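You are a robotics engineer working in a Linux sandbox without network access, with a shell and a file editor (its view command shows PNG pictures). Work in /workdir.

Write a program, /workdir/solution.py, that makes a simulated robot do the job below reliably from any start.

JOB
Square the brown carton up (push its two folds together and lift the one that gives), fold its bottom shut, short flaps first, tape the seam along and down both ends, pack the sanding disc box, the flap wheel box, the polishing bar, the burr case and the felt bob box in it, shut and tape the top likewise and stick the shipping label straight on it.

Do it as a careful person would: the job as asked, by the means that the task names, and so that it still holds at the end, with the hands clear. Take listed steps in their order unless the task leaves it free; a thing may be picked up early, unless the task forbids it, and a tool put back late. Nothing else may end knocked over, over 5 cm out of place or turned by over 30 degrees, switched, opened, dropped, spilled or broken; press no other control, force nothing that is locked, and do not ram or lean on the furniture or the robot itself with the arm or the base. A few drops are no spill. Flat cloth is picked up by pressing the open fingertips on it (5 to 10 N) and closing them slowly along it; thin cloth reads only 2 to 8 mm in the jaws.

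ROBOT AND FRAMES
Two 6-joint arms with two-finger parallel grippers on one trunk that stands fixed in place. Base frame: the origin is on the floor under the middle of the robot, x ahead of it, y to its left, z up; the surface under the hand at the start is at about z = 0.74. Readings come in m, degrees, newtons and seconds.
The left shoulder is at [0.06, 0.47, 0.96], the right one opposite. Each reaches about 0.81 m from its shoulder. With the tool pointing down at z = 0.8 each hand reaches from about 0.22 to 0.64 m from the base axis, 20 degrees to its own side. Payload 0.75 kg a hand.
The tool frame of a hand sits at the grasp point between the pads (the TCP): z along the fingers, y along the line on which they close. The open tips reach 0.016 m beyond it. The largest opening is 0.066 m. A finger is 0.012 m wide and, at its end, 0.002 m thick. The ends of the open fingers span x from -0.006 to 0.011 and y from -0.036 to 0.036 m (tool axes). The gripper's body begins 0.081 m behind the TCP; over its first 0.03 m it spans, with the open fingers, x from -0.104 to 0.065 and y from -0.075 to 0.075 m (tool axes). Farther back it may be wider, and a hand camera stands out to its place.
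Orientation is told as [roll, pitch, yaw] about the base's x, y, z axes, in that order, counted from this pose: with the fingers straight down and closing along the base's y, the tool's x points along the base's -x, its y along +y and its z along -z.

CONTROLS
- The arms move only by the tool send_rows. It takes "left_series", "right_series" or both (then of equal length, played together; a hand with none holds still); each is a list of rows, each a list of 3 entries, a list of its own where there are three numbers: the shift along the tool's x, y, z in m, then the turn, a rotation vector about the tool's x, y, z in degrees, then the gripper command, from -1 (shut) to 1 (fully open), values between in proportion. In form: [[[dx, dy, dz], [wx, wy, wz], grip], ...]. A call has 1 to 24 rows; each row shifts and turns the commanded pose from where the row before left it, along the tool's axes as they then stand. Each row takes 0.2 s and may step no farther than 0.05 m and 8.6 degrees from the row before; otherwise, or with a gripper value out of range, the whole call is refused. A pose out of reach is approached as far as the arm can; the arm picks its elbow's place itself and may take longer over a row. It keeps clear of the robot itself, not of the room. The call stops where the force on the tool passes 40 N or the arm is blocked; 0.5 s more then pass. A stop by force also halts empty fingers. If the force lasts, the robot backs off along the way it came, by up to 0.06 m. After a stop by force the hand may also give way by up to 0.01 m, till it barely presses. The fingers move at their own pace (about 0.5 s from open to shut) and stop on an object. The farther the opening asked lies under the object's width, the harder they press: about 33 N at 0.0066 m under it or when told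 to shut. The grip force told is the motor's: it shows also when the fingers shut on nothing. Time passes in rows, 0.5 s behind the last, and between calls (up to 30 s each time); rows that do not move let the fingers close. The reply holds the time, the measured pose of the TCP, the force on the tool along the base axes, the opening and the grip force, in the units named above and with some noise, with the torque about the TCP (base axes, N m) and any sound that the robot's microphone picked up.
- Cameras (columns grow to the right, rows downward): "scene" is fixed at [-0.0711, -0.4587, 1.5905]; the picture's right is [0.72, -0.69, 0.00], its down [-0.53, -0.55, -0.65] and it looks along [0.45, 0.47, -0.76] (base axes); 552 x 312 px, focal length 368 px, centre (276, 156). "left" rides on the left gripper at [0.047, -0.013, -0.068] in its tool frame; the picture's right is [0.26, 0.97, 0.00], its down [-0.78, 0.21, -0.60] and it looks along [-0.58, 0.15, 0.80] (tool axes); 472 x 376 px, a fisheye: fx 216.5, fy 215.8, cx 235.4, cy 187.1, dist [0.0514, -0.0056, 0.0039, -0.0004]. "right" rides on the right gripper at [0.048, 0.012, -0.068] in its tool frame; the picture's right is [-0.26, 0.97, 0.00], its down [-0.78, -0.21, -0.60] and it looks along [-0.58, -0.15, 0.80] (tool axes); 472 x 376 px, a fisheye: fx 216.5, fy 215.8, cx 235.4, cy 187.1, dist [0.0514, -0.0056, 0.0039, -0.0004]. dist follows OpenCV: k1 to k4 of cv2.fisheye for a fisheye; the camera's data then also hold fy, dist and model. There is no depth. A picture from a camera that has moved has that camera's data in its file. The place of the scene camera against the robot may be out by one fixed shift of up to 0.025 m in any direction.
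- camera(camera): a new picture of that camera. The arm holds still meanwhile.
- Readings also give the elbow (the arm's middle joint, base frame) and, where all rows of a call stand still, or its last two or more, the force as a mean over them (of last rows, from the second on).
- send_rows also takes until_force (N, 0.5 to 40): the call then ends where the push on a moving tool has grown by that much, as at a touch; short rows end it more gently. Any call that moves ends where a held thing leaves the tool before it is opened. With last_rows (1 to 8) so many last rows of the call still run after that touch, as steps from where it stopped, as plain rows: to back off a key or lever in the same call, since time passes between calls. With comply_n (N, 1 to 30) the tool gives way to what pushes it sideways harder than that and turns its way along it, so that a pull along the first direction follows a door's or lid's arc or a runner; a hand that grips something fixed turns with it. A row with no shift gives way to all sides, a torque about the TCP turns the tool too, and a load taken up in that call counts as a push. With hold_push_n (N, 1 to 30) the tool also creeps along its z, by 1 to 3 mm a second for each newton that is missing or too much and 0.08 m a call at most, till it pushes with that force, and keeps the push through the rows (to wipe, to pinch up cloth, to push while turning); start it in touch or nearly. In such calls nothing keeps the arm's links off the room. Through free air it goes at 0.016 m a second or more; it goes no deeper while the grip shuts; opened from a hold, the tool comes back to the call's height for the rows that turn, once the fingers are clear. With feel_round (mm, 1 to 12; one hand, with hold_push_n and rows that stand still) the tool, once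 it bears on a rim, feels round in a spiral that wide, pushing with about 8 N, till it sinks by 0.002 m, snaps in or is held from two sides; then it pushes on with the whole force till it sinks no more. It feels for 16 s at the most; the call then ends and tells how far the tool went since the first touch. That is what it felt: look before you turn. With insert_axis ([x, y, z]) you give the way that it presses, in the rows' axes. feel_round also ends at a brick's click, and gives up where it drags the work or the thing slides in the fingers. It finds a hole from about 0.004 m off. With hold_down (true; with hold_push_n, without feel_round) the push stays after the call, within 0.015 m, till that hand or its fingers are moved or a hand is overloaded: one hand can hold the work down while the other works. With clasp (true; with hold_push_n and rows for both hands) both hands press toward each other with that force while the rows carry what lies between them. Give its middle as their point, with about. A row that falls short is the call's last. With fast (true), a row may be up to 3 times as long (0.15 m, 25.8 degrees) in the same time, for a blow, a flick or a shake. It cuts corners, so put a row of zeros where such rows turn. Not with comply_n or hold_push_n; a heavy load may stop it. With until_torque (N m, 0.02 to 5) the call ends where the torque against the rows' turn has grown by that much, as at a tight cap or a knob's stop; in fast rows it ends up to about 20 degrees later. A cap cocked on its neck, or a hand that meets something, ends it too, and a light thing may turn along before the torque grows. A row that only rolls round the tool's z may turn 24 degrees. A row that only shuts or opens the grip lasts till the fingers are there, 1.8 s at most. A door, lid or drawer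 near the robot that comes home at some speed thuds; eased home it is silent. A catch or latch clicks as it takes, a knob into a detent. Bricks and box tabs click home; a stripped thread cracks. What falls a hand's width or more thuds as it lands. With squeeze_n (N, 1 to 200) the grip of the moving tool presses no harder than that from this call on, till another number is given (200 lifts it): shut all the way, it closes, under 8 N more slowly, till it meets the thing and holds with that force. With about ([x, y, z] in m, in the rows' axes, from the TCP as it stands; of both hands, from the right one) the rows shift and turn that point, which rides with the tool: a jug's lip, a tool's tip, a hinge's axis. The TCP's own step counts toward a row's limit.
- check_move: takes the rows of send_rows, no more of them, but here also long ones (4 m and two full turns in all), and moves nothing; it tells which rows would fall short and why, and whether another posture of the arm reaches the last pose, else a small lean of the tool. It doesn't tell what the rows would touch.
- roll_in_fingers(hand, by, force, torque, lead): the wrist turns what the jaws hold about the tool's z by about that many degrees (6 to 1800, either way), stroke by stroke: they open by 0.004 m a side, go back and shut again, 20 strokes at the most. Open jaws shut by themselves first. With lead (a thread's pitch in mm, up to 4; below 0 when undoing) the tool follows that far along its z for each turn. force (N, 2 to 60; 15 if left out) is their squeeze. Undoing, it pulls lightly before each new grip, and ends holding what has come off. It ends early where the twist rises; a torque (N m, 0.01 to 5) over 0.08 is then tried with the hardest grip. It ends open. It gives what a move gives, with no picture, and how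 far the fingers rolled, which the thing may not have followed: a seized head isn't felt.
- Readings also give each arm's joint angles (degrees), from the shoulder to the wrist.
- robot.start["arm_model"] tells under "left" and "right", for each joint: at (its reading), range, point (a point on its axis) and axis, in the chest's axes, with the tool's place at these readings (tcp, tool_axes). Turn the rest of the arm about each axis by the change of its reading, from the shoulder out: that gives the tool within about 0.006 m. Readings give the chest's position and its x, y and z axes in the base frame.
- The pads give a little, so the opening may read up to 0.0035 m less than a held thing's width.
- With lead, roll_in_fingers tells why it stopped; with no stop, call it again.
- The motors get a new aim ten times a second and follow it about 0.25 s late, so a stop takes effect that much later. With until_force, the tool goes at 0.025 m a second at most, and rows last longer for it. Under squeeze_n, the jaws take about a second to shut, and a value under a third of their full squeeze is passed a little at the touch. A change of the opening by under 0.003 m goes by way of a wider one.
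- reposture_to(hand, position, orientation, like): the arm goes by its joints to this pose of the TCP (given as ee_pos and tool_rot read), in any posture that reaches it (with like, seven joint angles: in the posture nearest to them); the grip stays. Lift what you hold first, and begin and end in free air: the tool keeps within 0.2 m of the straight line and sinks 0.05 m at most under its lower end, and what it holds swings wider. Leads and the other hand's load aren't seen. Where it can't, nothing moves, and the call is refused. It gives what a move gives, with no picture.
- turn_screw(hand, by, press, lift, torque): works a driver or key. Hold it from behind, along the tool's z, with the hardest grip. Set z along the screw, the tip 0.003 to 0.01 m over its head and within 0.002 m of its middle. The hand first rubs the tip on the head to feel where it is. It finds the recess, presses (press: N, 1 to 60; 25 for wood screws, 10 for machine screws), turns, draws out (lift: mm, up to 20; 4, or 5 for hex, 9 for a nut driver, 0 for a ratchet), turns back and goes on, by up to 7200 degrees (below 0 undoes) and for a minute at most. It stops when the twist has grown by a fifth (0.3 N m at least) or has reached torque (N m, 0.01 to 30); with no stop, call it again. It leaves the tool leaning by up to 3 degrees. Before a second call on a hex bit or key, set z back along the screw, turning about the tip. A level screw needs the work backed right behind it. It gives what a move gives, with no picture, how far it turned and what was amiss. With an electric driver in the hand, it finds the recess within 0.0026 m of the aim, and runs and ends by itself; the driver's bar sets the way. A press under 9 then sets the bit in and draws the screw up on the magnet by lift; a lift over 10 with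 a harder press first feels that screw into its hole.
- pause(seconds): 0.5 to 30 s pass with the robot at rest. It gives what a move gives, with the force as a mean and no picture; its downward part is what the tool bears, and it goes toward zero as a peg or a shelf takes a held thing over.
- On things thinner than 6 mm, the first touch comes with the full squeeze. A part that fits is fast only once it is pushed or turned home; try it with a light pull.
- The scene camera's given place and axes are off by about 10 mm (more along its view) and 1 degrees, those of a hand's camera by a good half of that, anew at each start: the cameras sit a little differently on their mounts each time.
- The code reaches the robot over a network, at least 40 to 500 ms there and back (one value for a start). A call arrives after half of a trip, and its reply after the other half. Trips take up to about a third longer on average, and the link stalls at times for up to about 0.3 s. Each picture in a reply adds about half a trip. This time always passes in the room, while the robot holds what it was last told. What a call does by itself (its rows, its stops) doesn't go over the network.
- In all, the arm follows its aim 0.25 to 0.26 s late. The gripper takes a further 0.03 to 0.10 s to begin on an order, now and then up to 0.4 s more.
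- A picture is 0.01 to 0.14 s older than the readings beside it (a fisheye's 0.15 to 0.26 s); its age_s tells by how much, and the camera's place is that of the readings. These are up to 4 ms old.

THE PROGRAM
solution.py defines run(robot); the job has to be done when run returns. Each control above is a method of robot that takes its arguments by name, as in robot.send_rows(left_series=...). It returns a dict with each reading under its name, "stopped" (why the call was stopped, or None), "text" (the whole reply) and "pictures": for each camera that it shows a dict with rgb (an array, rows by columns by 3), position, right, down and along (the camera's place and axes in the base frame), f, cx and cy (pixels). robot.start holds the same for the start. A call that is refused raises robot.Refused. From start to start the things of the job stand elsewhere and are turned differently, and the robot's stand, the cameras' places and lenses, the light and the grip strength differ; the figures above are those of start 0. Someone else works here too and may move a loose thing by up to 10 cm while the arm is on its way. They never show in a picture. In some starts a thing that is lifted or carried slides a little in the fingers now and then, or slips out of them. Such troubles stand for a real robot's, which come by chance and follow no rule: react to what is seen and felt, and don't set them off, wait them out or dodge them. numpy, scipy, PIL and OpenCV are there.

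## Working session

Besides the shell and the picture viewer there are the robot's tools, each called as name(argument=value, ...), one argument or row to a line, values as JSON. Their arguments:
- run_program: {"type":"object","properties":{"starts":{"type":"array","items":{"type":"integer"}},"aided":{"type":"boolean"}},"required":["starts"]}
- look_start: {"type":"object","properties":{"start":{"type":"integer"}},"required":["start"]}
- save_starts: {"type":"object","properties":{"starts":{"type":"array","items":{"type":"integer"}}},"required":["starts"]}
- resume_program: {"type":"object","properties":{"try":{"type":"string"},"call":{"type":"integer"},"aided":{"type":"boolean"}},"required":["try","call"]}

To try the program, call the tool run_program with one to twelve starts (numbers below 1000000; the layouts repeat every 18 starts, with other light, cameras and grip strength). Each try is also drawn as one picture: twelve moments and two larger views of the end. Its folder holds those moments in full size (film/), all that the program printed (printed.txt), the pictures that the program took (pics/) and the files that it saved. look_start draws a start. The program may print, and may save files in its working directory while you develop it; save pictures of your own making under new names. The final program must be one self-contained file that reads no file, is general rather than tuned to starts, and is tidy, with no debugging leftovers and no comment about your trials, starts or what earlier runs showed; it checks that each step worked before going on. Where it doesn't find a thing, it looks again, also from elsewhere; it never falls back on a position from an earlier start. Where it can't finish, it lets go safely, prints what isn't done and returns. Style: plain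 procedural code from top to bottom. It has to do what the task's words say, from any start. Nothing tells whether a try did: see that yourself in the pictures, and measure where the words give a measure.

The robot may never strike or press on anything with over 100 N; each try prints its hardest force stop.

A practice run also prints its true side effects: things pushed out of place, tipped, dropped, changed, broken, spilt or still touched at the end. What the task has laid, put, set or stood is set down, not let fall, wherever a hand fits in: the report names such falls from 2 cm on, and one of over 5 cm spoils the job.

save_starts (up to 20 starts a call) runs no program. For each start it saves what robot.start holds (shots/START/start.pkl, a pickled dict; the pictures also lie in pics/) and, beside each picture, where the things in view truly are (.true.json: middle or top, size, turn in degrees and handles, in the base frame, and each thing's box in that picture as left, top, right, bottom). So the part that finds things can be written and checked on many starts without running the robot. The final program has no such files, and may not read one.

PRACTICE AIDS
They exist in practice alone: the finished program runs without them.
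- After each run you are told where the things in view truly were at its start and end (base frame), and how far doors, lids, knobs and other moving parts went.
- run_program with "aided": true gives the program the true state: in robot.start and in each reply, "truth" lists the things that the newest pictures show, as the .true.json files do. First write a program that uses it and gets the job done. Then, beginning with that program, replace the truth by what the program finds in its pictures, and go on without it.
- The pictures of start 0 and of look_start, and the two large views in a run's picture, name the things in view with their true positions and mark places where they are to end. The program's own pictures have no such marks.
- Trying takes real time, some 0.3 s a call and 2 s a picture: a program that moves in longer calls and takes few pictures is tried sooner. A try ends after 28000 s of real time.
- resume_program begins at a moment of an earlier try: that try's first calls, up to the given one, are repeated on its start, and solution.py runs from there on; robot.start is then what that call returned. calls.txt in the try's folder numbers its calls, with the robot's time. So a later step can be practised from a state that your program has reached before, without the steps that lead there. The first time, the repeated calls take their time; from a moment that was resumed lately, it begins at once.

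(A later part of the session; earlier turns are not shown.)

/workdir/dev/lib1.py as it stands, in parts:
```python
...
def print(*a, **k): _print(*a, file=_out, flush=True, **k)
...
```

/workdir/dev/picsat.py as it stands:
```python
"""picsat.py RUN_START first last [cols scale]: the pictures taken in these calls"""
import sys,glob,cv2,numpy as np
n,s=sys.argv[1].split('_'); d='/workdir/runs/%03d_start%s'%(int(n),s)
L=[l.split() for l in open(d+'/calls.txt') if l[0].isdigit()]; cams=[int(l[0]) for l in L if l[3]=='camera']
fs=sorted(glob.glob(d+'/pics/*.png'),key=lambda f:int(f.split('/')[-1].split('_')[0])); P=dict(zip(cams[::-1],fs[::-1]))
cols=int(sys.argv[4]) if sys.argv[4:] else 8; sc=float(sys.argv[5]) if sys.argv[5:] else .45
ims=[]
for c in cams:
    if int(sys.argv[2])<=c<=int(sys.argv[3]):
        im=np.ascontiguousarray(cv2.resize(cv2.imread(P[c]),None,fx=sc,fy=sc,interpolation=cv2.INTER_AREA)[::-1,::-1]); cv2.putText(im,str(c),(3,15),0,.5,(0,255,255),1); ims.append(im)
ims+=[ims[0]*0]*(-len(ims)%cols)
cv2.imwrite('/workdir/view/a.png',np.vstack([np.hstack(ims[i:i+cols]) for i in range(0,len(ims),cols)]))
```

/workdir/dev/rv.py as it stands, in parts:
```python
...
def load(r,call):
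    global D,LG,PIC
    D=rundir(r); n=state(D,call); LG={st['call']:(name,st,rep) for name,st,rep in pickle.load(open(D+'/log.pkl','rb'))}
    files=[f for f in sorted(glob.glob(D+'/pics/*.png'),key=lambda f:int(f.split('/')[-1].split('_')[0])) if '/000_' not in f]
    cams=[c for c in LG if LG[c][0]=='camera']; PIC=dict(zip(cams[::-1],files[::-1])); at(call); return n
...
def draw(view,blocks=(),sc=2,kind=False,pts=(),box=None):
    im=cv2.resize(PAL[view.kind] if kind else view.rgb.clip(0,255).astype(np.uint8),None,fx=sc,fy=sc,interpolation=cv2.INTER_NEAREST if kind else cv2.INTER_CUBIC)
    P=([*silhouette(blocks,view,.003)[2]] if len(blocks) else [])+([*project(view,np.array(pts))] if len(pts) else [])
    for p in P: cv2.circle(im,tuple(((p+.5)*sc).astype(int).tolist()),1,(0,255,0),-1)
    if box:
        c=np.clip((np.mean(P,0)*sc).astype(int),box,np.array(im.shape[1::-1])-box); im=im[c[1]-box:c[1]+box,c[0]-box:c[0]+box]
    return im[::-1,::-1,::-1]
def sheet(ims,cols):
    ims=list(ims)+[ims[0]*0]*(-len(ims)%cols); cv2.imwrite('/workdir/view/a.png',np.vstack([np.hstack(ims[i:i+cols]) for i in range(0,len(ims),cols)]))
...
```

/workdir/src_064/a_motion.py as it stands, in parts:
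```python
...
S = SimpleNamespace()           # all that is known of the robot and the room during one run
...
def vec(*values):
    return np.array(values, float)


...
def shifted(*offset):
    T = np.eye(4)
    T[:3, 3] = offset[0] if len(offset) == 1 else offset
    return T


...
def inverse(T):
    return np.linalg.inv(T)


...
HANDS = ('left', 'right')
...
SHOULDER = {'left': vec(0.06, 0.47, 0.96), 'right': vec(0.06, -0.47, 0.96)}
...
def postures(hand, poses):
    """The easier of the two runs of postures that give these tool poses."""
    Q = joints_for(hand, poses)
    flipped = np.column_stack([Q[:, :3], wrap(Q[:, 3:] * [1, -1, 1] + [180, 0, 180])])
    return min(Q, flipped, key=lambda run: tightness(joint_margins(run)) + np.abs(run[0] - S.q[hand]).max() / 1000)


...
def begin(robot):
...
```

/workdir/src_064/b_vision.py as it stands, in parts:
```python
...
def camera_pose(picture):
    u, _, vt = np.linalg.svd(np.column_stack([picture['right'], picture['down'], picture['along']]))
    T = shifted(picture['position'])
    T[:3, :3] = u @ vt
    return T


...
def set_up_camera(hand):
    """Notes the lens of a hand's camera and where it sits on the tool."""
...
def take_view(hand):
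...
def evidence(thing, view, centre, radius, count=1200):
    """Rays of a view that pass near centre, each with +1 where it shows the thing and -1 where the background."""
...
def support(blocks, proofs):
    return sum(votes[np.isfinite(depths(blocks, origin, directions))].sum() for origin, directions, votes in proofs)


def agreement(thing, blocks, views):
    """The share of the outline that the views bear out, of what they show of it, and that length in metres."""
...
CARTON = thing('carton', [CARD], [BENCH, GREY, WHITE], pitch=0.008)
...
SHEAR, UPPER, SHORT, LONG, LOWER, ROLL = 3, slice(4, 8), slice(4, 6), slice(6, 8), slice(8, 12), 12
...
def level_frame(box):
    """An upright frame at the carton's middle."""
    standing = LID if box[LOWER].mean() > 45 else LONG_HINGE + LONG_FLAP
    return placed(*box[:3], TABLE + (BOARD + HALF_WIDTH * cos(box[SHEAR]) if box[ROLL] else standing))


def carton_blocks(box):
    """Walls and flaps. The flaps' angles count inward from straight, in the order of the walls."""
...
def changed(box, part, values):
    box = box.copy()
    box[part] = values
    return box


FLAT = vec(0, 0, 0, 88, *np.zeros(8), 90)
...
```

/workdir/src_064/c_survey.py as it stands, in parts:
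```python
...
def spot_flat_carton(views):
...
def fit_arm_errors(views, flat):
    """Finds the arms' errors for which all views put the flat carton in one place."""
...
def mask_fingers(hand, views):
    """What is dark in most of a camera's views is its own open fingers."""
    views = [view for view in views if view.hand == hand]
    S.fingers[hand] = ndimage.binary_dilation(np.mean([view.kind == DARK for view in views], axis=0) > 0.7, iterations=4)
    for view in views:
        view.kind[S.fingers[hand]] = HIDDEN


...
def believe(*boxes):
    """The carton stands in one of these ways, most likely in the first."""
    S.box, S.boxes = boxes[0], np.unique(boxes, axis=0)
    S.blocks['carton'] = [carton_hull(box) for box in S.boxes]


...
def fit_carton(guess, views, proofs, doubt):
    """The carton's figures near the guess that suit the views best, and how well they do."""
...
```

```bash
cd /workdir && cat src/b_vision.py && cat dev/rv.py && cat mk.py
```

```text
# ---------------------------------------------------------------- seeing

DARK, BENCH, GREY, WHITE, CARD, ORANGE, YELLOW, RED, GREEN, BLUE, HIDDEN = range(11)
CORNERS = grid([-1, 1], [-1, 1], [-1, 1])
EDGES = np.array([(a, b) for a in CORNERS for b in CORNERS if (b >= a).all() and (b - a).sum() == 2])


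def tints(rgb):
    """How much warmer and how much greener than grey the pixels are."""
    r, g, b = np.moveaxis(np.log(rgb + 6), -1, 0)
    return r - b, g - (r + b) / 2


def camera_pose(picture):
    u, _, vt = np.linalg.svd(np.column_stack([picture['right'], picture['down'], picture['along']]))
    T = shifted(picture['position'])
    T[:3, :3] = u @ vt
    return T


def bent(angle, lens):
    return angle * np.polyval(np.r_[lens['dist'][::-1], 1], angle ** 2)


def set_up_camera(hand):
    """Notes the lens of a hand's camera and where it sits on the tool."""
    start = S.robot.start
    picture, model = start['pictures'][hand], start['arm_model'][hand]
    tool = shifted(np.add(model['tcp'], start['chest position']))
    tool[:3, :3] = np.transpose(model['tool_axes'])
    mount = inverse(tool) @ camera_pose(picture)
    S.mount[hand] = shifted(mount[:3, 3]) @ turned(rotation_of(mount))
    S.lens[hand] = {key: picture[key] for key in ('f', 'fy', 'cx', 'cy', 'dist')}


def balance(rgb):
    """A white balance that gives the blue bench a standard colour."""
    warm, green = tints(rgb)
    bench = (warm < -0.12) & (warm > -0.55) & (np.abs(green) < 0.07) & (rgb[..., 2] > 60)
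    if not bench.any():
        return np.ones(3)
    bench &= np.abs(warm - np.percentile(warm[bench], 30)) < 0.06
    return vec(100, 118, 140) / np.median(rgb[bench], axis=0)


def eye(hand, q, errors):
    """The true pose of a hand's camera at these joint readings."""
    tool = tool_pose(q + errors[:6], SHOULDER[hand] + errors[6:9])
    return tool @ shifted(errors[9:12]) @ S.mount[hand] @ turned(errors[12:15])


def take_view(hand):
    picture = S.robot.camera(camera=hand)['pictures'][hand]
    rgb = cv2.GaussianBlur(picture['rgb'].astype(np.float32), (0, 0), 0.8)
    if hand not in S.gain:
        S.gain[hand] = balance(rgb).astype(np.float32)
    rgb *= S.gain[hand]
    (warm, green), bright = tints(rgb), rgb.max(-1)
    kind = np.select([bright < 28, green < -0.22, (green > 0.33) & (warm > 0.8), green > 0.3, warm < -0.68, warm > 0.85,
                      warm > 0.28, bright < 75, warm < -0.19, rgb.min(-1) > 150],
                     [DARK, RED, YELLOW, GREEN, BLUE, ORANGE, CARD, DARK, BENCH, WHITE], GREY).astype(np.uint8)
    for printed in (BLUE, WHITE):
        kind[cv2.morphologyEx((kind == printed).astype(np.uint8), cv2.MORPH_CLOSE, np.ones((9, 9))) > 0] = printed
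    kind[S.fingers.get(hand, False)] = HIDDEN
    q = joints_for(hand, shifted(S.base[hand] - SHOULDER[hand]) @ camera_pose(picture) @ inverse(S.mount[hand]),
                   np.sign(S.q[hand][4]))
    return SimpleNamespace(hand=hand, rgb=rgb, kind=kind, q=q, pose=eye(hand, q, S.errors[hand]))


def project(view, points):
    lens = S.lens[view.hand]
    p = (points - view.pose[:3, 3]) @ view.pose[:3, :3]
    aside = norm(p[..., :2]) + 1e-12
    scale = bent(np.minimum(np.arctan2(aside, p[..., 2]), 1.8), lens) / aside
    return p[..., :2] * scale[..., None] * [lens['f'], lens['fy']] + [lens['cx'], lens['cy']]


def rays(view, pixels):
    lens = S.lens[view.hand]
    p = (pixels - vec(lens['cx'], lens['cy'])) / [lens['f'], lens['fy']]
    angles = np.linspace(0, 1.8, 300)
    angle = np.interp(norm(p), bent(angles, lens), angles)[..., None]
    return np.concatenate([unit(p) * np.sin(angle), np.cos(angle)], -1) @ view.pose[:3, :3].T


def on_level(view, pixels, z):
    """Where the rays of these pixels come down to height z."""
    d = rays(view, pixels)
    return view.pose[:3, 3] + d * ((z - view.pose[2, 3]) / np.minimum(d[..., 2:], -1e-3))


def sample(image, pixels, order=0):
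    return ndimage.map_coordinates(image, [pixels[..., 1], pixels[..., 0]], order=order, cval=HIDDEN)


def depths(blocks, origin, directions):
    """How far each ray runs before it meets one of the blocks."""
    out = np.full(len(directions), np.inf)
    for T, half in blocks:
        slope = 1 / (T[:3, :3].T @ directions.T + 1e-12)
        middle, span = ((T[:3, 3] - origin) @ T[:3, :3])[:, None] * slope, half[:, None] * np.abs(slope)
        enter, leave = (middle - span).max(0), (middle + span).min(0)
        out = np.where((enter < leave) & (enter > 0), np.minimum(out, enter), out)
    return out


def points_on(blocks, which, local):
    T = np.array([T for T, _ in blocks])[which]
    return np.einsum('nij,nj->ni', T[:, :3, :3], local) + T[:, :3, 3]


def silhouette(blocks, view, pitch):
    """Points on the outline of the blocks as the view sees it: their block, place on it, pixel and outward normal."""
    which, local, ahead = [], [], []
    for k, (_, half) in enumerate(blocks):
        for a, b in EDGES * half:
            count = round(norm(b - a) / pitch)
            which += [k] * count
            local.append(a + (b - a) * (np.arange(count)[:, None] + 0.5) / max(count, 1))
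            ahead.append(local[-1] + unit(b - a) * 0.001)
    which, local, origin = np.array(which), np.vstack(local), view.pose[:3, 3]
    points, ahead = points_on(blocks, which, local), points_on(blocks, which, np.vstack(ahead))
    aside = unit(np.cross(ahead - points, points - origin))
    free = [np.isinf(depths(blocks, origin, points + aside * d - origin)) for d in (1e-5, 0.005, -1e-5, -0.005)]
    side = 1.0 * (free[0] & free[1]) - (free[2] & free[3])
    keep = side != 0
    pixels = project(view, points[keep])
    normals = unit(project(view, ahead[keep]) - pixels)[:, ::-1] * [1, -1]
    outward = project(view, (points + aside * side[:, None] * 0.001)[keep]) - pixels
    return which[keep], local[keep], pixels, normals * np.sign((normals * outward).sum(1))[:, None]


def match_edges(thing, blocks, view, reach):
    """Pairs points of the outline with the nearest place where the thing's colours give way to the background."""
    which, local, pixels, normals = silhouette(blocks, view, thing.pitch)
    offsets = np.arange(-reach - 3, reach + 3.01, 0.25)
    across = pixels[:, None] + normals[:, None] * offsets[:, None]
    kind = sample(view.kind, across)
    inside, outside = np.isin(kind, thing.colours), np.isin(kind, thing.ground)
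    rgb = np.stack([sample(view.rgb[..., c], across, 1) for c in range(3)], -1)
    rgb -= thing.shading * rgb.mean(-1, keepdims=True)
    strength = norm(rgb[:, 15:-9] - rgb[:, 9:-15]) * inside[:, 2:-22] * outside[:, 24:]
    offsets = offsets[12:-12]
    peak = offsets[(strength / (1 + (offsets / (reach + 3)) ** 2)).argmax(1)]
    weights = strength ** 4 * (np.abs(offsets - peak[:, None]) <= 1.5)
    found = strength.max(1) > 5
    offset = (weights @ offsets)[found] / weights.sum(1)[found]
    return SimpleNamespace(view=view, which=which[found], local=local[found], normals=normals[found],
                           pixels=pixels[found] + normals[found] * offset[:, None])


def edge_errors(blocks, matches):
    return np.concatenate([((project(m.view, points_on(blocks, m.which, m.local)) - m.pixels) * m.normals).sum(1) for m in matches])


def improve(errors, x, guess, spread, tolerance):
    """A few steps of robust least squares from x, which is believed to lie within spread of guess."""
    free = np.flatnonzero(spread)
    now = errors(x)
    J = np.column_stack([(errors(x + 0.001 * spread[i] * np.eye(len(x))[i]) - now) / 0.001 for i in free])
    step = np.zeros(len(free))
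    for _ in range(6):
        weights = 0.3 / (1 + ((now + J @ step) / tolerance) ** 2) / max(1, tolerance) ** 2
        step = -np.linalg.solve(J.T * weights @ J + np.eye(len(free)), J.T @ (weights * now) + (x - guess)[free] / spread[free])
    x = x.copy()
    x[free] += step * spread[free]
    return x


def fit_edges(thing, shape, x, guess, spread, views, reaches=(10, 6, 3, 2)):
    """The figures x for which the outline of the blocks shape(x) lies best on the edges in the views."""
    for reach in reaches:
        matches = [match_edges(thing, shape(x), view, reach) for view in views]
        x = improve(lambda y: edge_errors(shape(y), matches), x, guess, spread, reach / 3)
    return x


def evidence(thing, view, centre, radius, count=1200):
    """Rays of a view that pass near centre, each with +1 where it shows the thing and -1 where the background."""
    towards = centre - view.pose[:3, 3]
    step = max(1, int(400 * min(1.0, radius / norm(towards)) / math.sqrt(count)))
    kind = view.kind[::step, ::step]
    votes = 1.0 * np.isin(kind, thing.colours) - np.isin(kind, thing.ground)
    directions = rays(view, np.argwhere(votes)[:, ::-1] * step)
    near = (norm(np.cross(directions, towards)) < radius) & (directions @ towards > 0)
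    return view.pose[:3, 3], directions[near], votes[votes != 0][near]


def support(blocks, proofs):
    return sum(votes[np.isfinite(depths(blocks, origin, directions))].sum() for origin, directions, votes in proofs)


def agreement(thing, blocks, views):
    """The share of the outline that the views bear out, of what they show of it, and that length in metres."""
    good = bad = 0
    for view in views:
        _, _, pixels, normals = silhouette(blocks, view, thing.pitch)
        inner, outer = sample(view.kind, pixels - 3 * normals), sample(view.kind, pixels + 3.5 * normals)
        good += (np.isin(inner, thing.colours) & np.isin(outer, thing.ground)).sum()
        bad += (np.isin(inner, thing.ground) | np.isin(outer, thing.colours)).sum()
    return good / max(1, good + bad), good * thing.pitch


# ---------------------------------------------------------------- the things

def block(centre, size, yaw=0):
    """A block from its centre and size in millimetres."""
    return shifted(vec(*centre) / 1000) @ turned(UP, yaw), vec(*size) / 2000


def moved(T, blocks):
    return [(T @ pose, half) for pose, half in blocks]


def corners_of(blocks):
    return np.vstack([apply(T, CORNERS * half) for T, half in blocks])


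def thing(name, colours, ground, shape=(), level=0.0, hull=(), turns=180, lying=np.eye(4), pitch=0.005, shading=0.85):
    """Shape is what shows in its colours, hull what the hands must keep clear of, level its origin's height."""
    return SimpleNamespace(name=name, colours=colours, ground=ground, shape=shape, level=TABLE + level, hull=hull or shape,
                           turns=turns, lying=lying, pitch=pitch, shading=shading)


def item(name, colours, size, slot, ground=(BENCH, CARD), shading=0.85):
    it = thing(name, colours, ground, [block(ZERO, size)], size[2] / 2000, shading=shading)
    it.size, it.slot = vec(*size) / 1000, vec(*slot) / 1000
    return it


ITEMS = [item('sanding disc box', [RED], (56, 56, 38), (75, 36)),
         item('flap wheel box', [YELLOW], (90, 46, 36), (-55, -40)),
         item('polishing bar', [GREEN], (100, 36, 26), (50, -42)),
         item('burr case', [BLUE], (80, 45, 22), (-1, 37)),
         item('felt bob box', [WHITE, GREY], (54, 44, 34), (-76, 38), shading=0.6)]
LABEL = thing('label', [WHITE], [DARK, BENCH, GREY], [block(ZERO, (90, 60, 0.2))], 0.075,
              [block((38, 0, -38), (124, 126, 80)), block(ZERO, (106, 76, 16))], shading=0)
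GUN = thing('tape gun', [RED, ORANGE], [BENCH, GREY, WHITE],
            [block(ZERO, (104, 20.7, 48), a) for a in np.arange(0, 180, 22.5)] + [block((-124.5, -27, -2), (127, 19.4, 31))], 0.03,
            [block(ZERO, (106, 60, 60), a) for a in (30, 90, 150)]
            + [block((60, -35, 0), (116, 76, 60)), block((-120, -27, -7), (142, 20, 46))], turns=360)
UPTURNED_GUN = thing(GUN.name, GUN.colours, [BENCH], GUN.shape, 0.025, turns=360, lying=turned(EX, 180) @ shifted(0, -0.03, 0))
HANDLE_AND_HUB = thing('handle and hub', [RED], [ORANGE, CARD],
                       [block((0, 0, 26), (73, 14.5, 1), a) for a in np.arange(0, 180, 22.5)] + GUN.shape[-1:])
CARTON = thing('carton', [CARD], [BENCH, GREY, WHITE], pitch=0.008)
HALF_LENGTH, HALF_WIDTH, BOARD = 0.11, 0.075, 0.0035
LONG_HINGE, SHORT_HINGE, LONG_FLAP, SHORT_FLAP = 0.0485, 0.044, 0.0753, 0.0772
LID, FLOOR = LONG_HINGE + BOARD, 0.001 - SHORT_HINGE

# The carton's figures: x, y, yaw, how far it is out of square, the angles of its upper and lower flaps,
# and its roll: 90 when it lies with the upper flaps toward the robot.
SHEAR, UPPER, SHORT, LONG, LOWER, ROLL = 3, slice(4, 8), slice(4, 6), slice(6, 8), slice(8, 12), 12


def wall_frames(shear):
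    """For the walls at +x, -x, +y and -y: a frame on the middle of the inner face, with y pointing out of the carton."""
    end = shifted(HALF_LENGTH, 0, 0) @ turned(UP, -90 - shear)
    side = shifted(HALF_WIDTH * sin(shear), HALF_WIDTH * cos(shear), 0)
    return [end, turned(UP, 180) @ end, side, turned(UP, 180) @ side]


def level_frame(box):
    """An upright frame at the carton's middle."""
    standing = LID if box[LOWER].mean() > 45 else LONG_HINGE + LONG_FLAP
    return placed(*box[:3], TABLE + (BOARD + HALF_WIDTH * cos(box[SHEAR]) if box[ROLL] else standing))


def carton_blocks(box):
    """Walls and flaps. The flaps' angles count inward from straight, in the order of the walls."""
    pose, blocks = level_frame(box) @ turned(EX, box[ROLL]), []
    for k, wall in enumerate(wall_frames(box[SHEAR])):
        half, hinge, length = (HALF_WIDTH, SHORT_HINGE, SHORT_FLAP) if k < 2 else (HALF_LENGTH, LONG_HINGE, LONG_FLAP)
        blocks.append((pose @ wall @ shifted(0, BOARD / 2, 0), vec(half, BOARD / 2, hinge)))
        for end, angle in ((1, box[UPPER][k]), (-1, box[LOWER][k])):
            flap = pose @ wall @ shifted(0, 0, end * hinge) @ turned(EX, end * angle) @ shifted(0, BOARD / 2, end * length / 2)
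            blocks.append((flap, vec(half - 0.003, BOARD / 2, length / 2)))
    return blocks


def carton_hull(box):
    T = level_frame(box)
    points = apply(inverse(T), corners_of(carton_blocks(box)))
    return T @ shifted((points.max(0) + points.min(0)) / 2), (points.max(0) - points.min(0)) / 2


def changed(box, part, values):
    box = box.copy()
    box[part] = values
    return box


FLAT = vec(0, 0, 0, 88, *np.zeros(8), 90)
FLAT_BLOCKS = carton_blocks(FLAT)


def flat_carton(x):
    return moved(placed(x[0], x[1], x[2], 0), FLAT_BLOCKS)


def flat_slab(x):
    return [(placed(x[0], x[1], x[2], TABLE + 0.007), vec(0.185, 0.123, 0.004))]
# replay helpers: load('48_13', call) -> state + log;  view_at(call) -> view as take_view gives it; draw(view, blocks)
import sys; _A=sys.argv[1:]; sys.argv=['x']; __name__='m'
exec(open('/workdir/dev/lg.py').read())
def load(r,call):
    global D,LG,PIC
    D=rundir(r); n=state(D,call); LG={st['call']:(name,st,rep) for name,st,rep in pickle.load(open(D+'/log.pkl','rb'))}
    files=[f for f in sorted(glob.glob(D+'/pics/*.png'),key=lambda f:int(f.split('/')[-1].split('_')[0])) if '/000_' not in f]
    cams=[c for c in LG if LG[c][0]=='camera']; PIC=dict(zip(cams[::-1],files[::-1])); at(call); return n
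def at(call):
    for c in LG:
        if c<=call:
            _,st,r=LG[c]; N[0]=c; TRUTH.update({t['name']:dict(t,call=c) for t in r.get('truth',[])})
            if 'left_joint angles' in r: S.last=r
            S.q,S.aim=st['q'],st['aim']
def view_at(call):
    at(call); hand,p=next(iter(LG[call][2]['pictures'].items())); assert hand in PIC[call],(hand,PIC[call])
    S.robot=SimpleNamespace(camera=lambda camera:{'pictures':{hand:dict(p,rgb=cv2.imread(PIC[call])[...,::-1])}}); return take_view(hand)
def cams(who,first=0): return [c for c in PIC if c>=first and who in LG[c][1]['who'] and 'scene' not in PIC[c]]
PAL=np.array([[0,0,0],[100,120,150],[128,128,128],[255,255,255],[180,140,90],[255,128,0],[255,255,0],[255,0,0],[0,200,0],[0,0,255],[60,0,60]],np.uint8)
def draw(view,blocks=(),sc=2,kind=False,pts=(),box=None):
    im=cv2.resize(PAL[view.kind] if kind else view.rgb.clip(0,255).astype(np.uint8),None,fx=sc,fy=sc,interpolation=cv2.INTER_NEAREST if kind else cv2.INTER_CUBIC)
    P=([*silhouette(blocks,view,.003)[2]] if len(blocks) else [])+([*project(view,np.array(pts))] if len(pts) else [])
    for p in P: cv2.circle(im,tuple(((p+.5)*sc).astype(int).tolist()),1,(0,255,0),-1)
    if box:
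        c=np.clip((np.mean(P,0)*sc).astype(int),box,np.array(im.shape[1::-1])-box); im=im[c[1]-box:c[1]+box,c[0]-box:c[0]+box]
    return im[::-1,::-1,::-1]
def sheet(ims,cols):
    ims=list(ims)+[ims[0]*0]*(-len(ims)%cols); cv2.imwrite('/workdir/view/a.png',np.vstack([np.hstack(ims[i:i+cols]) for i in range(0,len(ims),cols)]))
for a in _A: exec(open(a).read() if a.endswith('.py') else a)
#!/usr/bin/env python3
"""mk.py final | mk.py [last=N] [first=N] [snap=1,2] [@run_start:call] [extra.py]"""
import sys,glob,base64
src=''.join(open(f).read() for f in sorted(glob.glob('/workdir/src/[a-w]_*.py')))
A=sys.argv[1:]
if A!=['final']:
    o=dict(a.split('=') for a in A if '=' in a); R=None; call=0
    for a in A:
        if a[0]=='@':
            r,call=a[1:].split(':'); n,s=r.split('_'); d='%03d_start%s'%(int(n),s)
            R=base64.b64encode(open('/workdir/runs/%s/state_%s.pkl'%(d,call),'rb').read()); print('resume',d,call)
    src+='\nRESUME=%r\nCALL0=%s\nLAST=%s\nFIRST=%s\nSNAP=[%s]\n'%(R,call,o.get('last',99),o.get('first'),o.get('snap',''))
    src+=open('/workdir/dev/harness.py').read()
    for a in A:
        if a.endswith('.py'): src+='\n'+open(a).read()
compile(src,'s','exec'); open('/workdir/solution.py','w').write(src); print(len(src.splitlines()),'lines')
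```

```bash
cd /workdir && ls runs/065_start98/pics | tail -24; python dev/picsat.py 65_98 420 470 4 1
```

```text
461_left.json
461_left.png
462_right.json
462_right.png
473_left.json
473_left.png
474_right.json
474_right.png
476_left.json
476_left.png
477_right.json
477_right.png
490_left.json
490_left.png
491_right.json
491_right.png
507_left.json
507_left.png
508_right.json
508_right.png
523_left.json
523_left.png
524_right.json
524_right.png
```

View /workdir/view/a.png

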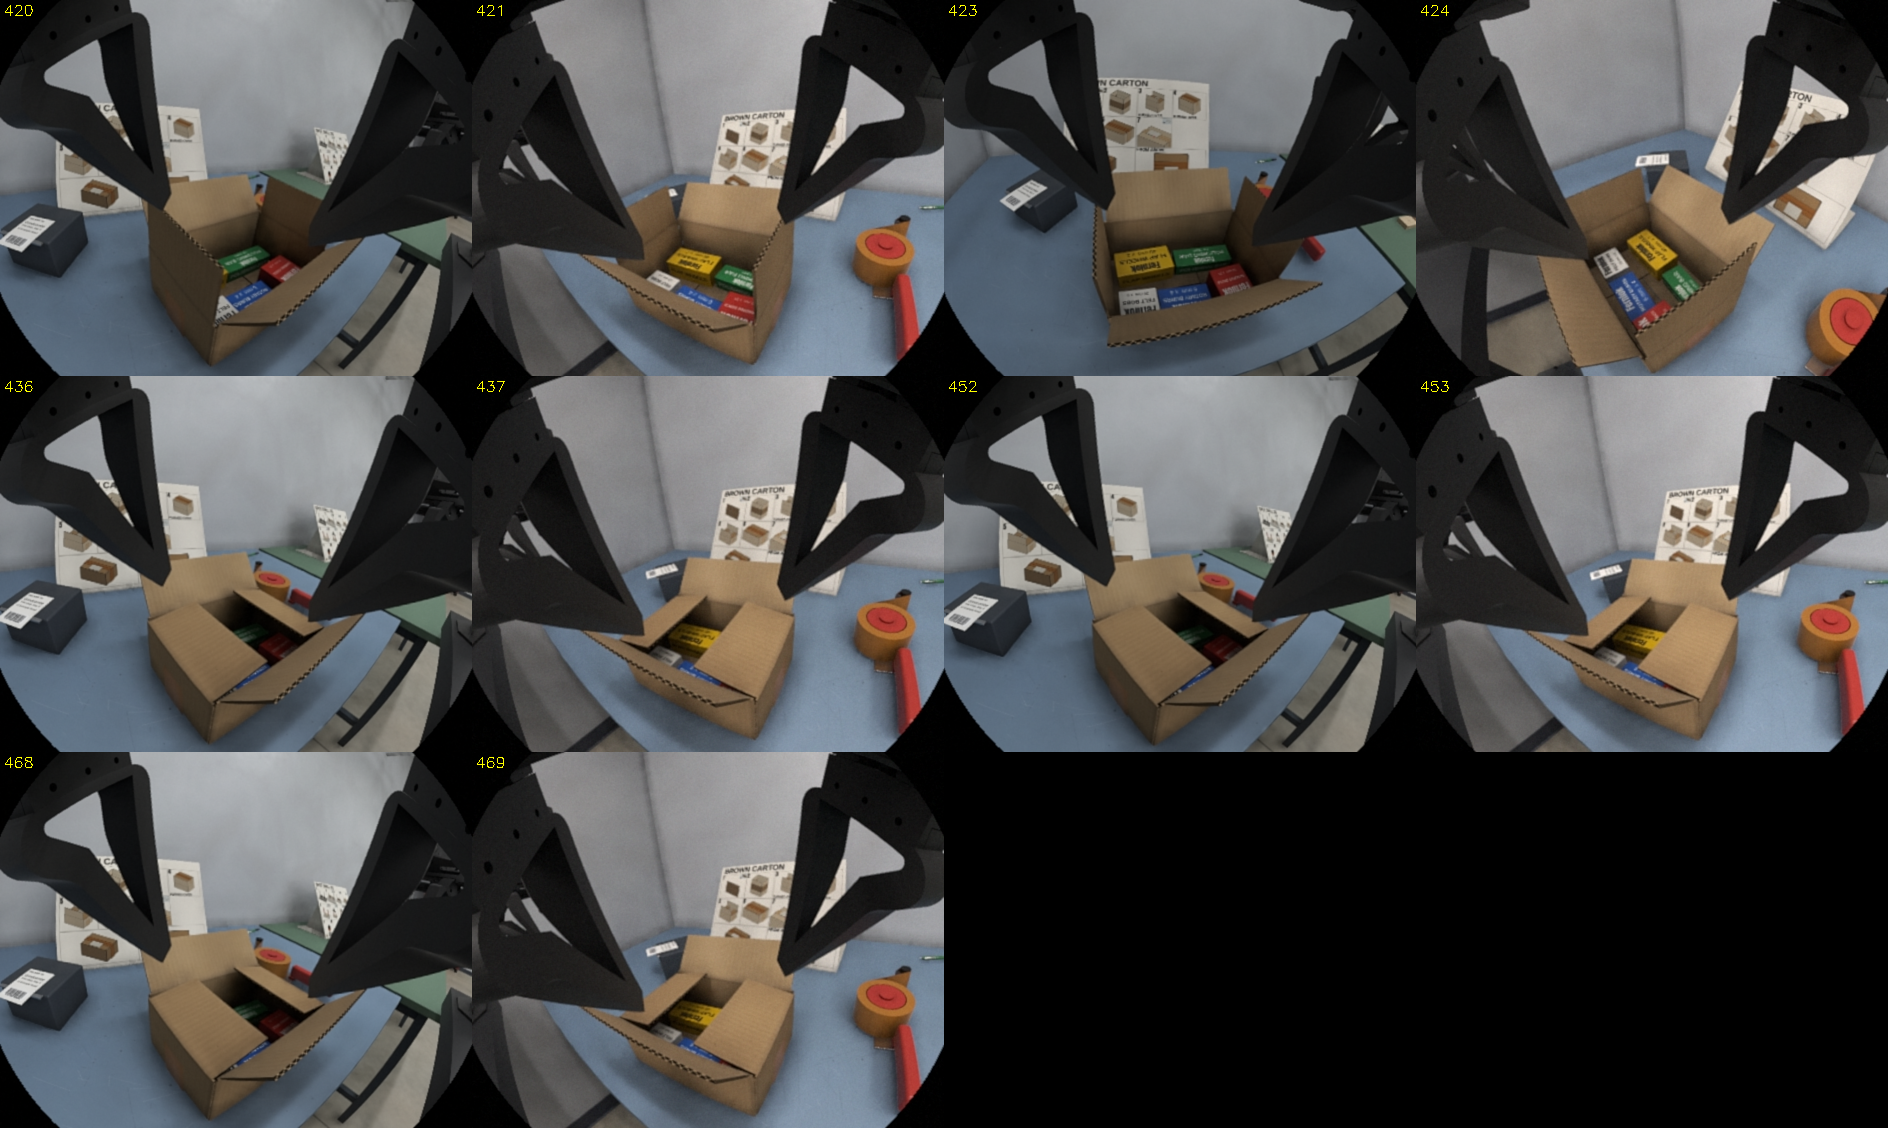

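save_starts(
  starts=[98],
)

```text
shots/98: start.pkl, pics/000_scene.true.json, pics/000_right.true.json, pics/000_left.true.json
```

```bash
cd /workdir && sed -n 1,215p src/a_motion.py && cat runs/065_start98/pics/490_left.json | head -40 && cat dev/lg.py | head -40 && sed -n 85,152p src/g_label.py
```

```text
"""Makes up a flat carton, packs five things in it, tapes it shut and labels it.

Lengths are in metres and angles in degrees. A pose is a 4 x 4 matrix. The carton's own frame lies at its
middle: x along the seam, y across it, z out through the top.
"""
import itertools
import math
from contextlib import suppress
from functools import partial
from types import SimpleNamespace

import cv2
import numpy as np
from scipy import ndimage
from scipy.interpolate import interp1d
from scipy.optimize import differential_evolution
from scipy.spatial.transform import Rotation

S = SimpleNamespace()           # all that is known of the robot and the room during one run


class Trouble(Exception):
    """A step did not go as it should."""


# ---------------------------------------------------------------- geometry

EX, EY, UP = np.eye(3)
ZERO = np.zeros(3)
TABLE = 0.74


def vec(*values):
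    return np.array(values, float)


def norm(v):
    return np.sqrt(np.sum(np.square(v), axis=-1))


def unit(v):
    return v / (norm(v)[..., None] + 1e-12)


def sin(angle):
    return np.sin(np.radians(angle))


def cos(angle):
    return np.cos(np.radians(angle))


def atan(y, x):
    return np.degrees(np.arctan2(y, x))


def wrap(angle, period=360):
    return (angle + period / 2) % period - period / 2


def grid(xs, ys, zs):
    return np.array([(x, y, z) for x in xs for y in ys for z in zs], float)


def shifted(*offset):
    T = np.eye(4)
    T[:3, 3] = offset[0] if len(offset) == 1 else offset
    return T


def turned(axis, angle=1.0):
    T = np.eye(4)
    T[:3, :3] = cv2.Rodrigues(np.radians(axis * float(angle)))[0]
    return T


def spin(axis, angles):
    """Rotation matrices about the x, y or z axis (0, 1, 2) for an array of angles."""
    R = np.zeros(np.shape(angles) + (3, 3))
    i, j = (axis + 1) % 3, (axis + 2) % 3
    c, s = cos(angles), sin(angles)
    R[..., axis, axis], R[..., i, i], R[..., j, j], R[..., j, i], R[..., i, j] = 1, c, c, s, -s
    return R


def placed(x, y, yaw, z=TABLE):
    return shifted(x, y, z) @ turned(UP, yaw)


def pointing(azimuth, elevation, roll=0):
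    """Tool axes for fingers that point along the azimuth and down by the elevation, unrolled with the camera below."""
    return turned(UP, azimuth) @ turned(EY, 90 + elevation) @ turned(UP, roll)


def inverse(T):
    return np.linalg.inv(T)


def apply(T, points):
    return points @ T[:3, :3].T + T[:3, 3]


def rotation_of(T):
    return np.degrees(cv2.Rodrigues(T[:3, :3])[0].ravel())


def yaw_of(T):
    return atan(T[1, 0], T[0, 0])


def between(A, B, shares):
    """Poses at these shares of the straight way from A to B."""
    turn = rotation_of(A.T @ B)
    return [shifted((B[:3, 3] - A[:3, 3]) * t) @ A @ turned(turn, t) if t < 1 else B for t in shares]


def strides(poses, step, turn):
    """The number of steps that each leg of a run of poses needs."""
    A, B = np.asarray(poses[:-1]), np.asarray(poses[1:])
    angle = np.degrees(np.arccos(np.clip(((A * B)[:, :3, :3].sum((1, 2)) - 1) / 2, -1, 1)))
    return np.maximum(norm((B - A)[:, :3, 3]) / step, angle / turn)


def best_figures(cost, guess, lowest, highest, rounds):
    """Searches between the bounds for the figures with the least cost."""
    lowest, highest = vec(*lowest), vec(*highest)
    guess = np.clip(guess, lowest, highest)
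    free = highest > lowest

    def full(shares):
        x = guess.copy()
        x[free] = lowest[free] + shares * (highest - lowest)[free]
        return x

    result = differential_evolution(lambda shares: cost(full(shares)), [(0, 1)] * free.sum(), maxiter=rounds, tol=0.002,
                                    popsize=max(3, 24 // free.sum()), x0=(guess - lowest)[free] / (highest - lowest)[free],
                                    mutation=(0.4, 0.9), polish=False, seed=S.random)
    return full(result.x), result.fun


def good_figures(cost, guess, lowest, highest, standards):
    """Searches afresh and then closely round what it found, with a lower standard each time, until the cost meets it."""
    best, span = (guess, np.inf), np.subtract(highest, lowest) / 12
    for standard in standards:
        x, _ = best_figures(cost, guess, lowest, highest, 40)
        best = min(best, best_figures(cost, x, np.maximum(x - span, lowest), np.minimum(x + span, highest), 15),
                   key=lambda found: found[1])
        if best[1] < standard:
            break
    return best


# ---------------------------------------------------------------- the arms

HANDS = ('left', 'right')
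OTHER = {'left': 'right', 'right': 'left'}
SIDE = {'left': -1, 'right': 1}
SHOULDER = {'left': vec(0.06, 0.47, 0.96), 'right': vec(0.06, -0.47, 0.96)}
JOINT_SIGN = {'left': vec(-1, 1, 1, -1, 1, -1), 'right': np.ones(6)}
UPPER_ARM, FOREARM, HAND_LENGTH, ELBOW_KINK = 0.3059, 0.3, 0.1997, 11.23
LOWEST = vec(-120, -60, 28, -168, -100, -168)
HIGHEST = vec(120, 66, 165, 168, 108, 168)
EASE = vec(10, 5, 15, 10, 10, 10)               # a joint this far from its limit is at ease
STRAIGHT = 9                                    # a wrist that is bent less than this cannot follow a line
STIFFNESS = vec(160, 140, 180, 45, 100, 15)     # N m per radian that a joint lies off its aim
LADEN_REACH = 0.572                             # with the wrist farther out, the shoulder cannot raise the tape gun
OPEN = 0.066
TIP = 0.016


def links(Q, base):
    """Elbow, wrist and tool axes for joint angles Q."""
    waist = spin(2, Q[..., 0])
    fore = waist @ spin(1, Q[..., 1] + Q[..., 2])
    elbow = base + UPPER_ARM * (waist @ spin(1, Q[..., 1] + ELBOW_KINK))[..., 2]
    return elbow, elbow + FOREARM * fore[..., 2], fore @ spin(2, Q[..., 3]) @ spin(1, Q[..., 4]) @ spin(2, Q[..., 5])


def tool_pose(Q, base):
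    _, wrist, R = links(Q, base)
    T = np.zeros(Q.shape[:-1] + (4, 4))
    T[..., :3, :3], T[..., :3, 3], T[..., 3, 3] = R, wrist + HAND_LENGTH * R[..., 2], 1
    return T


def joints_for(hand, T, wrist_side=1):
    """Joint angles for tool poses, with the wrist bent to that side. Out of reach, the elbow falls below its range."""
    T = np.asarray(T)
    wrist = T[..., :3, 3] - HAND_LENGTH * T[..., :3, 2] - S.base[hand]
    reach = norm(wrist)
    bend = np.degrees(np.arccos(np.clip((reach ** 2 - UPPER_ARM ** 2 - FOREARM ** 2) / (2 * UPPER_ARM * FOREARM), -1, 1)))
    waist = atan(wrist[..., 1], wrist[..., 0])
    lift = atan(norm(wrist[..., :2]), wrist[..., 2]) - atan(FOREARM * sin(bend), UPPER_ARM + FOREARM * cos(bend))
    M = np.swapaxes(spin(2, waist) @ spin(1, lift + bend), -1, -2) @ T[..., :3, :3]
    short = 1000 * np.maximum(0, reach - UPPER_ARM - FOREARM)
    N = M * wrist_side
    return np.stack([waist, lift - ELBOW_KINK, bend + ELBOW_KINK - short, atan(N[..., 1, 2], N[..., 0, 2]),
                     wrist_side * atan(norm(M[..., :2, 2]), M[..., 2, 2]), atan(N[..., 2, 1], -N[..., 2, 0])], -1)


def joint_margins(Q):
    """How far a run of postures keeps from the limits, from a straight wrist and from jumps; 1 is ample."""
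    return np.r_[np.minimum(Q - LOWEST, HIGHEST - Q).min(0) / EASE, (np.abs(Q[:, 4]).min() - STRAIGHT) / 10,
                 max(-1, (80 - np.abs(np.diff(Q, axis=0)).max(initial=0)) / 25)]


def tightness(margins):
    """Next to nothing for margins of 1 and more, UNFIT and more for any below 0."""
    return np.where(margins > 0, np.exp(-2 * np.abs(margins)) + 3 * np.exp(-8 * np.abs(margins)), UNFIT * (1 - margins)).sum(-1)


def postures(hand, poses):
    """The easier of the two runs of postures that give these tool poses."""
    Q = joints_for(hand, poses)
    flipped = np.column_stack([Q[:, :3], wrap(Q[:, 3:] * [1, -1, 1] + [180, 0, 180])])
{"position": [0.2937, 0.1668, 1.0211], "right": [0.5837, 0.7916, -0.1805], "down": [0.3758, -0.0663, 0.9243], "along": [0.7196, -0.6075, -0.3363], "f": 216.5, "cx": 235.4, "cy": 187.1, "fy": 215.8, "dist": [0.0514, -0.0056, 0.0039, -0.0004], "model": "fisheye", "age_s": 0.247}# lg.py run_start first last : per-call hand state + true box
import sys; A=sys.argv[1:]
exec(open('/workdir/dev/ds.py').read().replace("if os.path.exists('/workdir/view/a.png'): os.remove('/workdir/view/a.png')",''))
for f in sorted(glob.glob('/workdir/src/[a-w]_*.py')): exec(compile(open(f).read(),f,'exec'))
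CALL0=0; SNAP=[]; H=open('/workdir/dev/harness.py').read(); exec(H[:H.index("after('perform'")])
def rundir(r): n,s=r.split('_'); return '/workdir/runs/%03d_start%s'%(int(n),s)
def state(d,call):
    S.rips,S.gun_out=0,False
    n=max(c for c in (int(f.split('_')[-1][:-4]) for f in glob.glob(d+'/state_*')) if c<=call)
    vars(S).update(pickle.loads(zlib.decompress(open(d+'/state_%d.pkl'%n,'rb').read()))); return n
if __name__=='__main__':
    d=rundir(A[0]); n0=state(d,int(A[1]))
    for name,st,r in pickle.load(open(d+'/log.pkl','rb')):
        N[0]=st['call']; TRUTH.update({t['name']:dict(t,call=N[0]) for t in r.get('truth',[])})
        if N[0]==n0 and 'common' not in vars(S): S.common=np.r_[((np.array(TRUTH['brown carton']['centre'])+TRUTH['brown carton back wall']['centre'])/2)[:2]-S.box[:2],0]
        if 'g' in A: S.load['right']=gun_load(gun_hold())
        if int(A[1])<=N[0]<=int(A[2]) and 't' in r:
            S.last=r; S.q=st['q']; S.aim=st['aim']; print(N[0],r['t'],[w for w in st['who'] if w not in('wrapped','call','play','perform','work','carry_out')][-1],*([gun_text(),np.round(r['right_ft_force']),r['right_grip_width']] if 'g' in A else [hands_text(['right']),S.q['right'].round(),(measured_joints('right')-S.q['right']).round(1),[TRUTH.get('red tape gun',{}).get(k) for k in ('centre','yaw','tilt')]] if 'r' in A else [hands_text(['left']),S.q['left'].round(),(measured_joints('left')-S.q['left']).round(1)] if 'l' in A else [hands_text(HANDS),'|',true_box()]),r.get('heard') or '')
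                return
    raise Trouble('the label is not seen to lie straight on the carton')


# ---------------------------------------------------------------- the job

def square_up():
    S.drags = 0
    work_until(lambda: abs(S.box[SHEAR]) < 15, open_carton, tries=8)


def is_top_up():
    """Standing, the carton has the same outline either way up, so the tape has to tell."""
    if S.box[ROLL]:
        return False
    top = TABLE + LID + LONG_HINGE + LONG_FLAP - level_frame(S.box)[2, 3]
    taped = sum(any(shows_tape(view, vec(x, 0, top), UP) for view in S.views) for x in np.linspace(-0.08, 0.08, 5)) > 2
    if taped != (S.box[UPPER].mean() > 45):
        believe(tipped(tipped(S.box)))
    return not taped


def turn_over():
    jobs = [folding_job(SPREADING), folding_job(SHORT_FOLDING), *packing_jobs()]
    work_until(is_top_up, lambda: move_carton(tipped(S.box), jobs if S.box[ROLL] else []), tries=6)


def set_down(hand):
    """Lowers what the hand still holds until it rests on something, and lets go."""
    with suppress(Trouble):
        perform([beat(0.005, **{hand: act(shifted(0, 0, TABLE + 0.02 - meant(hand)[2, 3]) @ meant(hand))})], until_force=10)
    let_go(hand, OPEN)


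STEPS = [('finding the things', survey),
         ('squaring the carton up', square_up),
         ('turning it bottom up', lambda: tip_carton(folding_job(SHORT_FOLDING), folding_job(long_foldings()))),
         ('folding the short bottom flaps', fold_short_flaps),
         ('folding the long bottom flaps', fold_long_flaps),
         ('taping the bottom', tape_seam),
         ('turning it top up', turn_over),
         ('spreading the top flaps', spread_long_flaps),
         ('packing the five things', pack),
         ('folding the short top flaps', fold_short_flaps),
         ('folding the long top flaps', fold_long_flaps),
         ('taping the top', tape_seam),
         ('sticking the label on', stick_label),
         ('putting the tape gun back', lambda: insist(put_gun_back))]


def finish():
    for hand in HANDS:
        if S.load[hand].weight:
            set_down(hand)
            back_off()
    rest(*HANDS)


def run(robot):
    begin(robot)
    for k, (_, step) in enumerate(STEPS):
        try:
            step()
        except (Trouble, robot.Refused) as trouble:
            print('Stopped, as %s. Not done: %s.' % (trouble, ', '.join(name for name, _ in STEPS[k:])))
            break
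    with suppress(Trouble, robot.Refused):
        insist(finish)
```

```bash
cd /workdir && grep -n "def begin" -A22 src/a_motion.py && cat > dev/r98.py <<'EOF'
import sys; sys.argv=['x']; __name__='m'
exec(open('/workdir/dev/rv.py').read().replace("_A=sys.argv[1:]","_A=[]"))
import json
def setup(run,start):
    global FILES
    st=pickle.load(open('/workdir/shots/%d/start.pkl'%start,'rb'))
    begin(SimpleNamespace(start=st))
    for h in HANDS: set_up_camera(h)
    FILES=[f for f in sorted(glob.glob('/workdir/runs/%03d_start%d/pics/*.png'%(run,start)),key=lambda f:int(f.split('/')[-1].split('_')[0])) if '/000_' not in f and 'scene' not in f]
    views=[vw(f) for f in FILES[:26]]
    flat=spot_flat_carton(views[:2])
    believe(changed(FLAT, slice(3), fit_arm_errors(views, flat)))
    for h in HANDS: mask_fingers(h,views)
    return views
def vw(f):
    if isinstance(f,int): f=[x for x in FILES if '/%03d_'%f in x.split('pics')[1]][0]
    hand='left' if 'left' in f else 'right'
    p=json.load(open(f[:-4]+'.json')); p['rgb']=cv2.imread(f)[...,::-1]
    T=shifted(S.base[hand] - SHOULDER[hand]) @ camera_pose(p) @ inverse(S.mount[hand])
    S.q[hand]=postures(hand,T[None])[0]
    S.robot=SimpleNamespace(camera=lambda camera:{'pictures':{hand:p}})
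    return take_view(hand)
EOF
cat > /tmp/t.py <<'EOF'
exec(open('/workdir/dev/r98.py').read())
v=setup(65,98)
print(S.errors, S.box)
ims=[]
for a in (490,507,523):
    views=[vw(a),vw(a+1)]
    guess=vec(0.469,-0.018,-86,0,81,81,-39,-39,90,90,90,90,0)
    centre=level_frame(guess)[:3,3]
    proofs=[evidence(CARTON, view, centre, 0.3, 4000) for view in views]
    for g in (guess,changed(guess,SHORT,5)):
        box,sc=fit_carton(g,views,proofs,1)
        print(a,box.round(3)[:8],sc,agreement(CARTON,carton_blocks(box),views))
    for k in (4,5):
        print(k,[(an,int(support(carton_blocks(changed(box,k,an)),proofs))) for an in range(0,91,10)])
    ims+=[draw(w,carton_blocks(box),kind=True) for w in views]
sheet(ims[:4],2)
EOF
python /tmp/t.py
```

```text
579:def begin(robot):
580-    S.robot, S.last, S.random = robot, robot.start, np.random.default_rng(0)
581-    S.base, S.packed, S.gun_home, S.gun_out, S.rips = dict(SHOULDER), {}, None, False, 0
582-    S.q, S.aim, S.way, S.push, S.mount, S.lens, S.gain, S.fingers, S.pose = ({} for _ in range(9))
583-    S.errors = {hand: np.zeros(15) for hand in HANDS}
584-    S.bias = {hand: np.zeros(6) for hand in HANDS}
585-    S.opening = {hand: OPEN for hand in HANDS}
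586-    S.load = {hand: load_of() for hand in HANDS}
587-    S.blocks = {'unseen': [(shifted(0, 0, TABLE), vec(2, 2, 0.09)), (shifted(1, 0, TABLE), vec(0.4, 2, 0.28))],
588-                'wall': [wall_at(0.58)]}
589-    take_readings_as_aims()Traceback (most recent call last):
  File "/tmp/t.py", line 2, in <module>
    v=setup(65,98)
  File "<string>", line 12, in setup
  File "/workdir/src/c_survey.py", line 61, in fit_arm_errors
    raise Trouble('the views of the flat carton do not agree')
m.Trouble: the views of the flat carton do not agree
```

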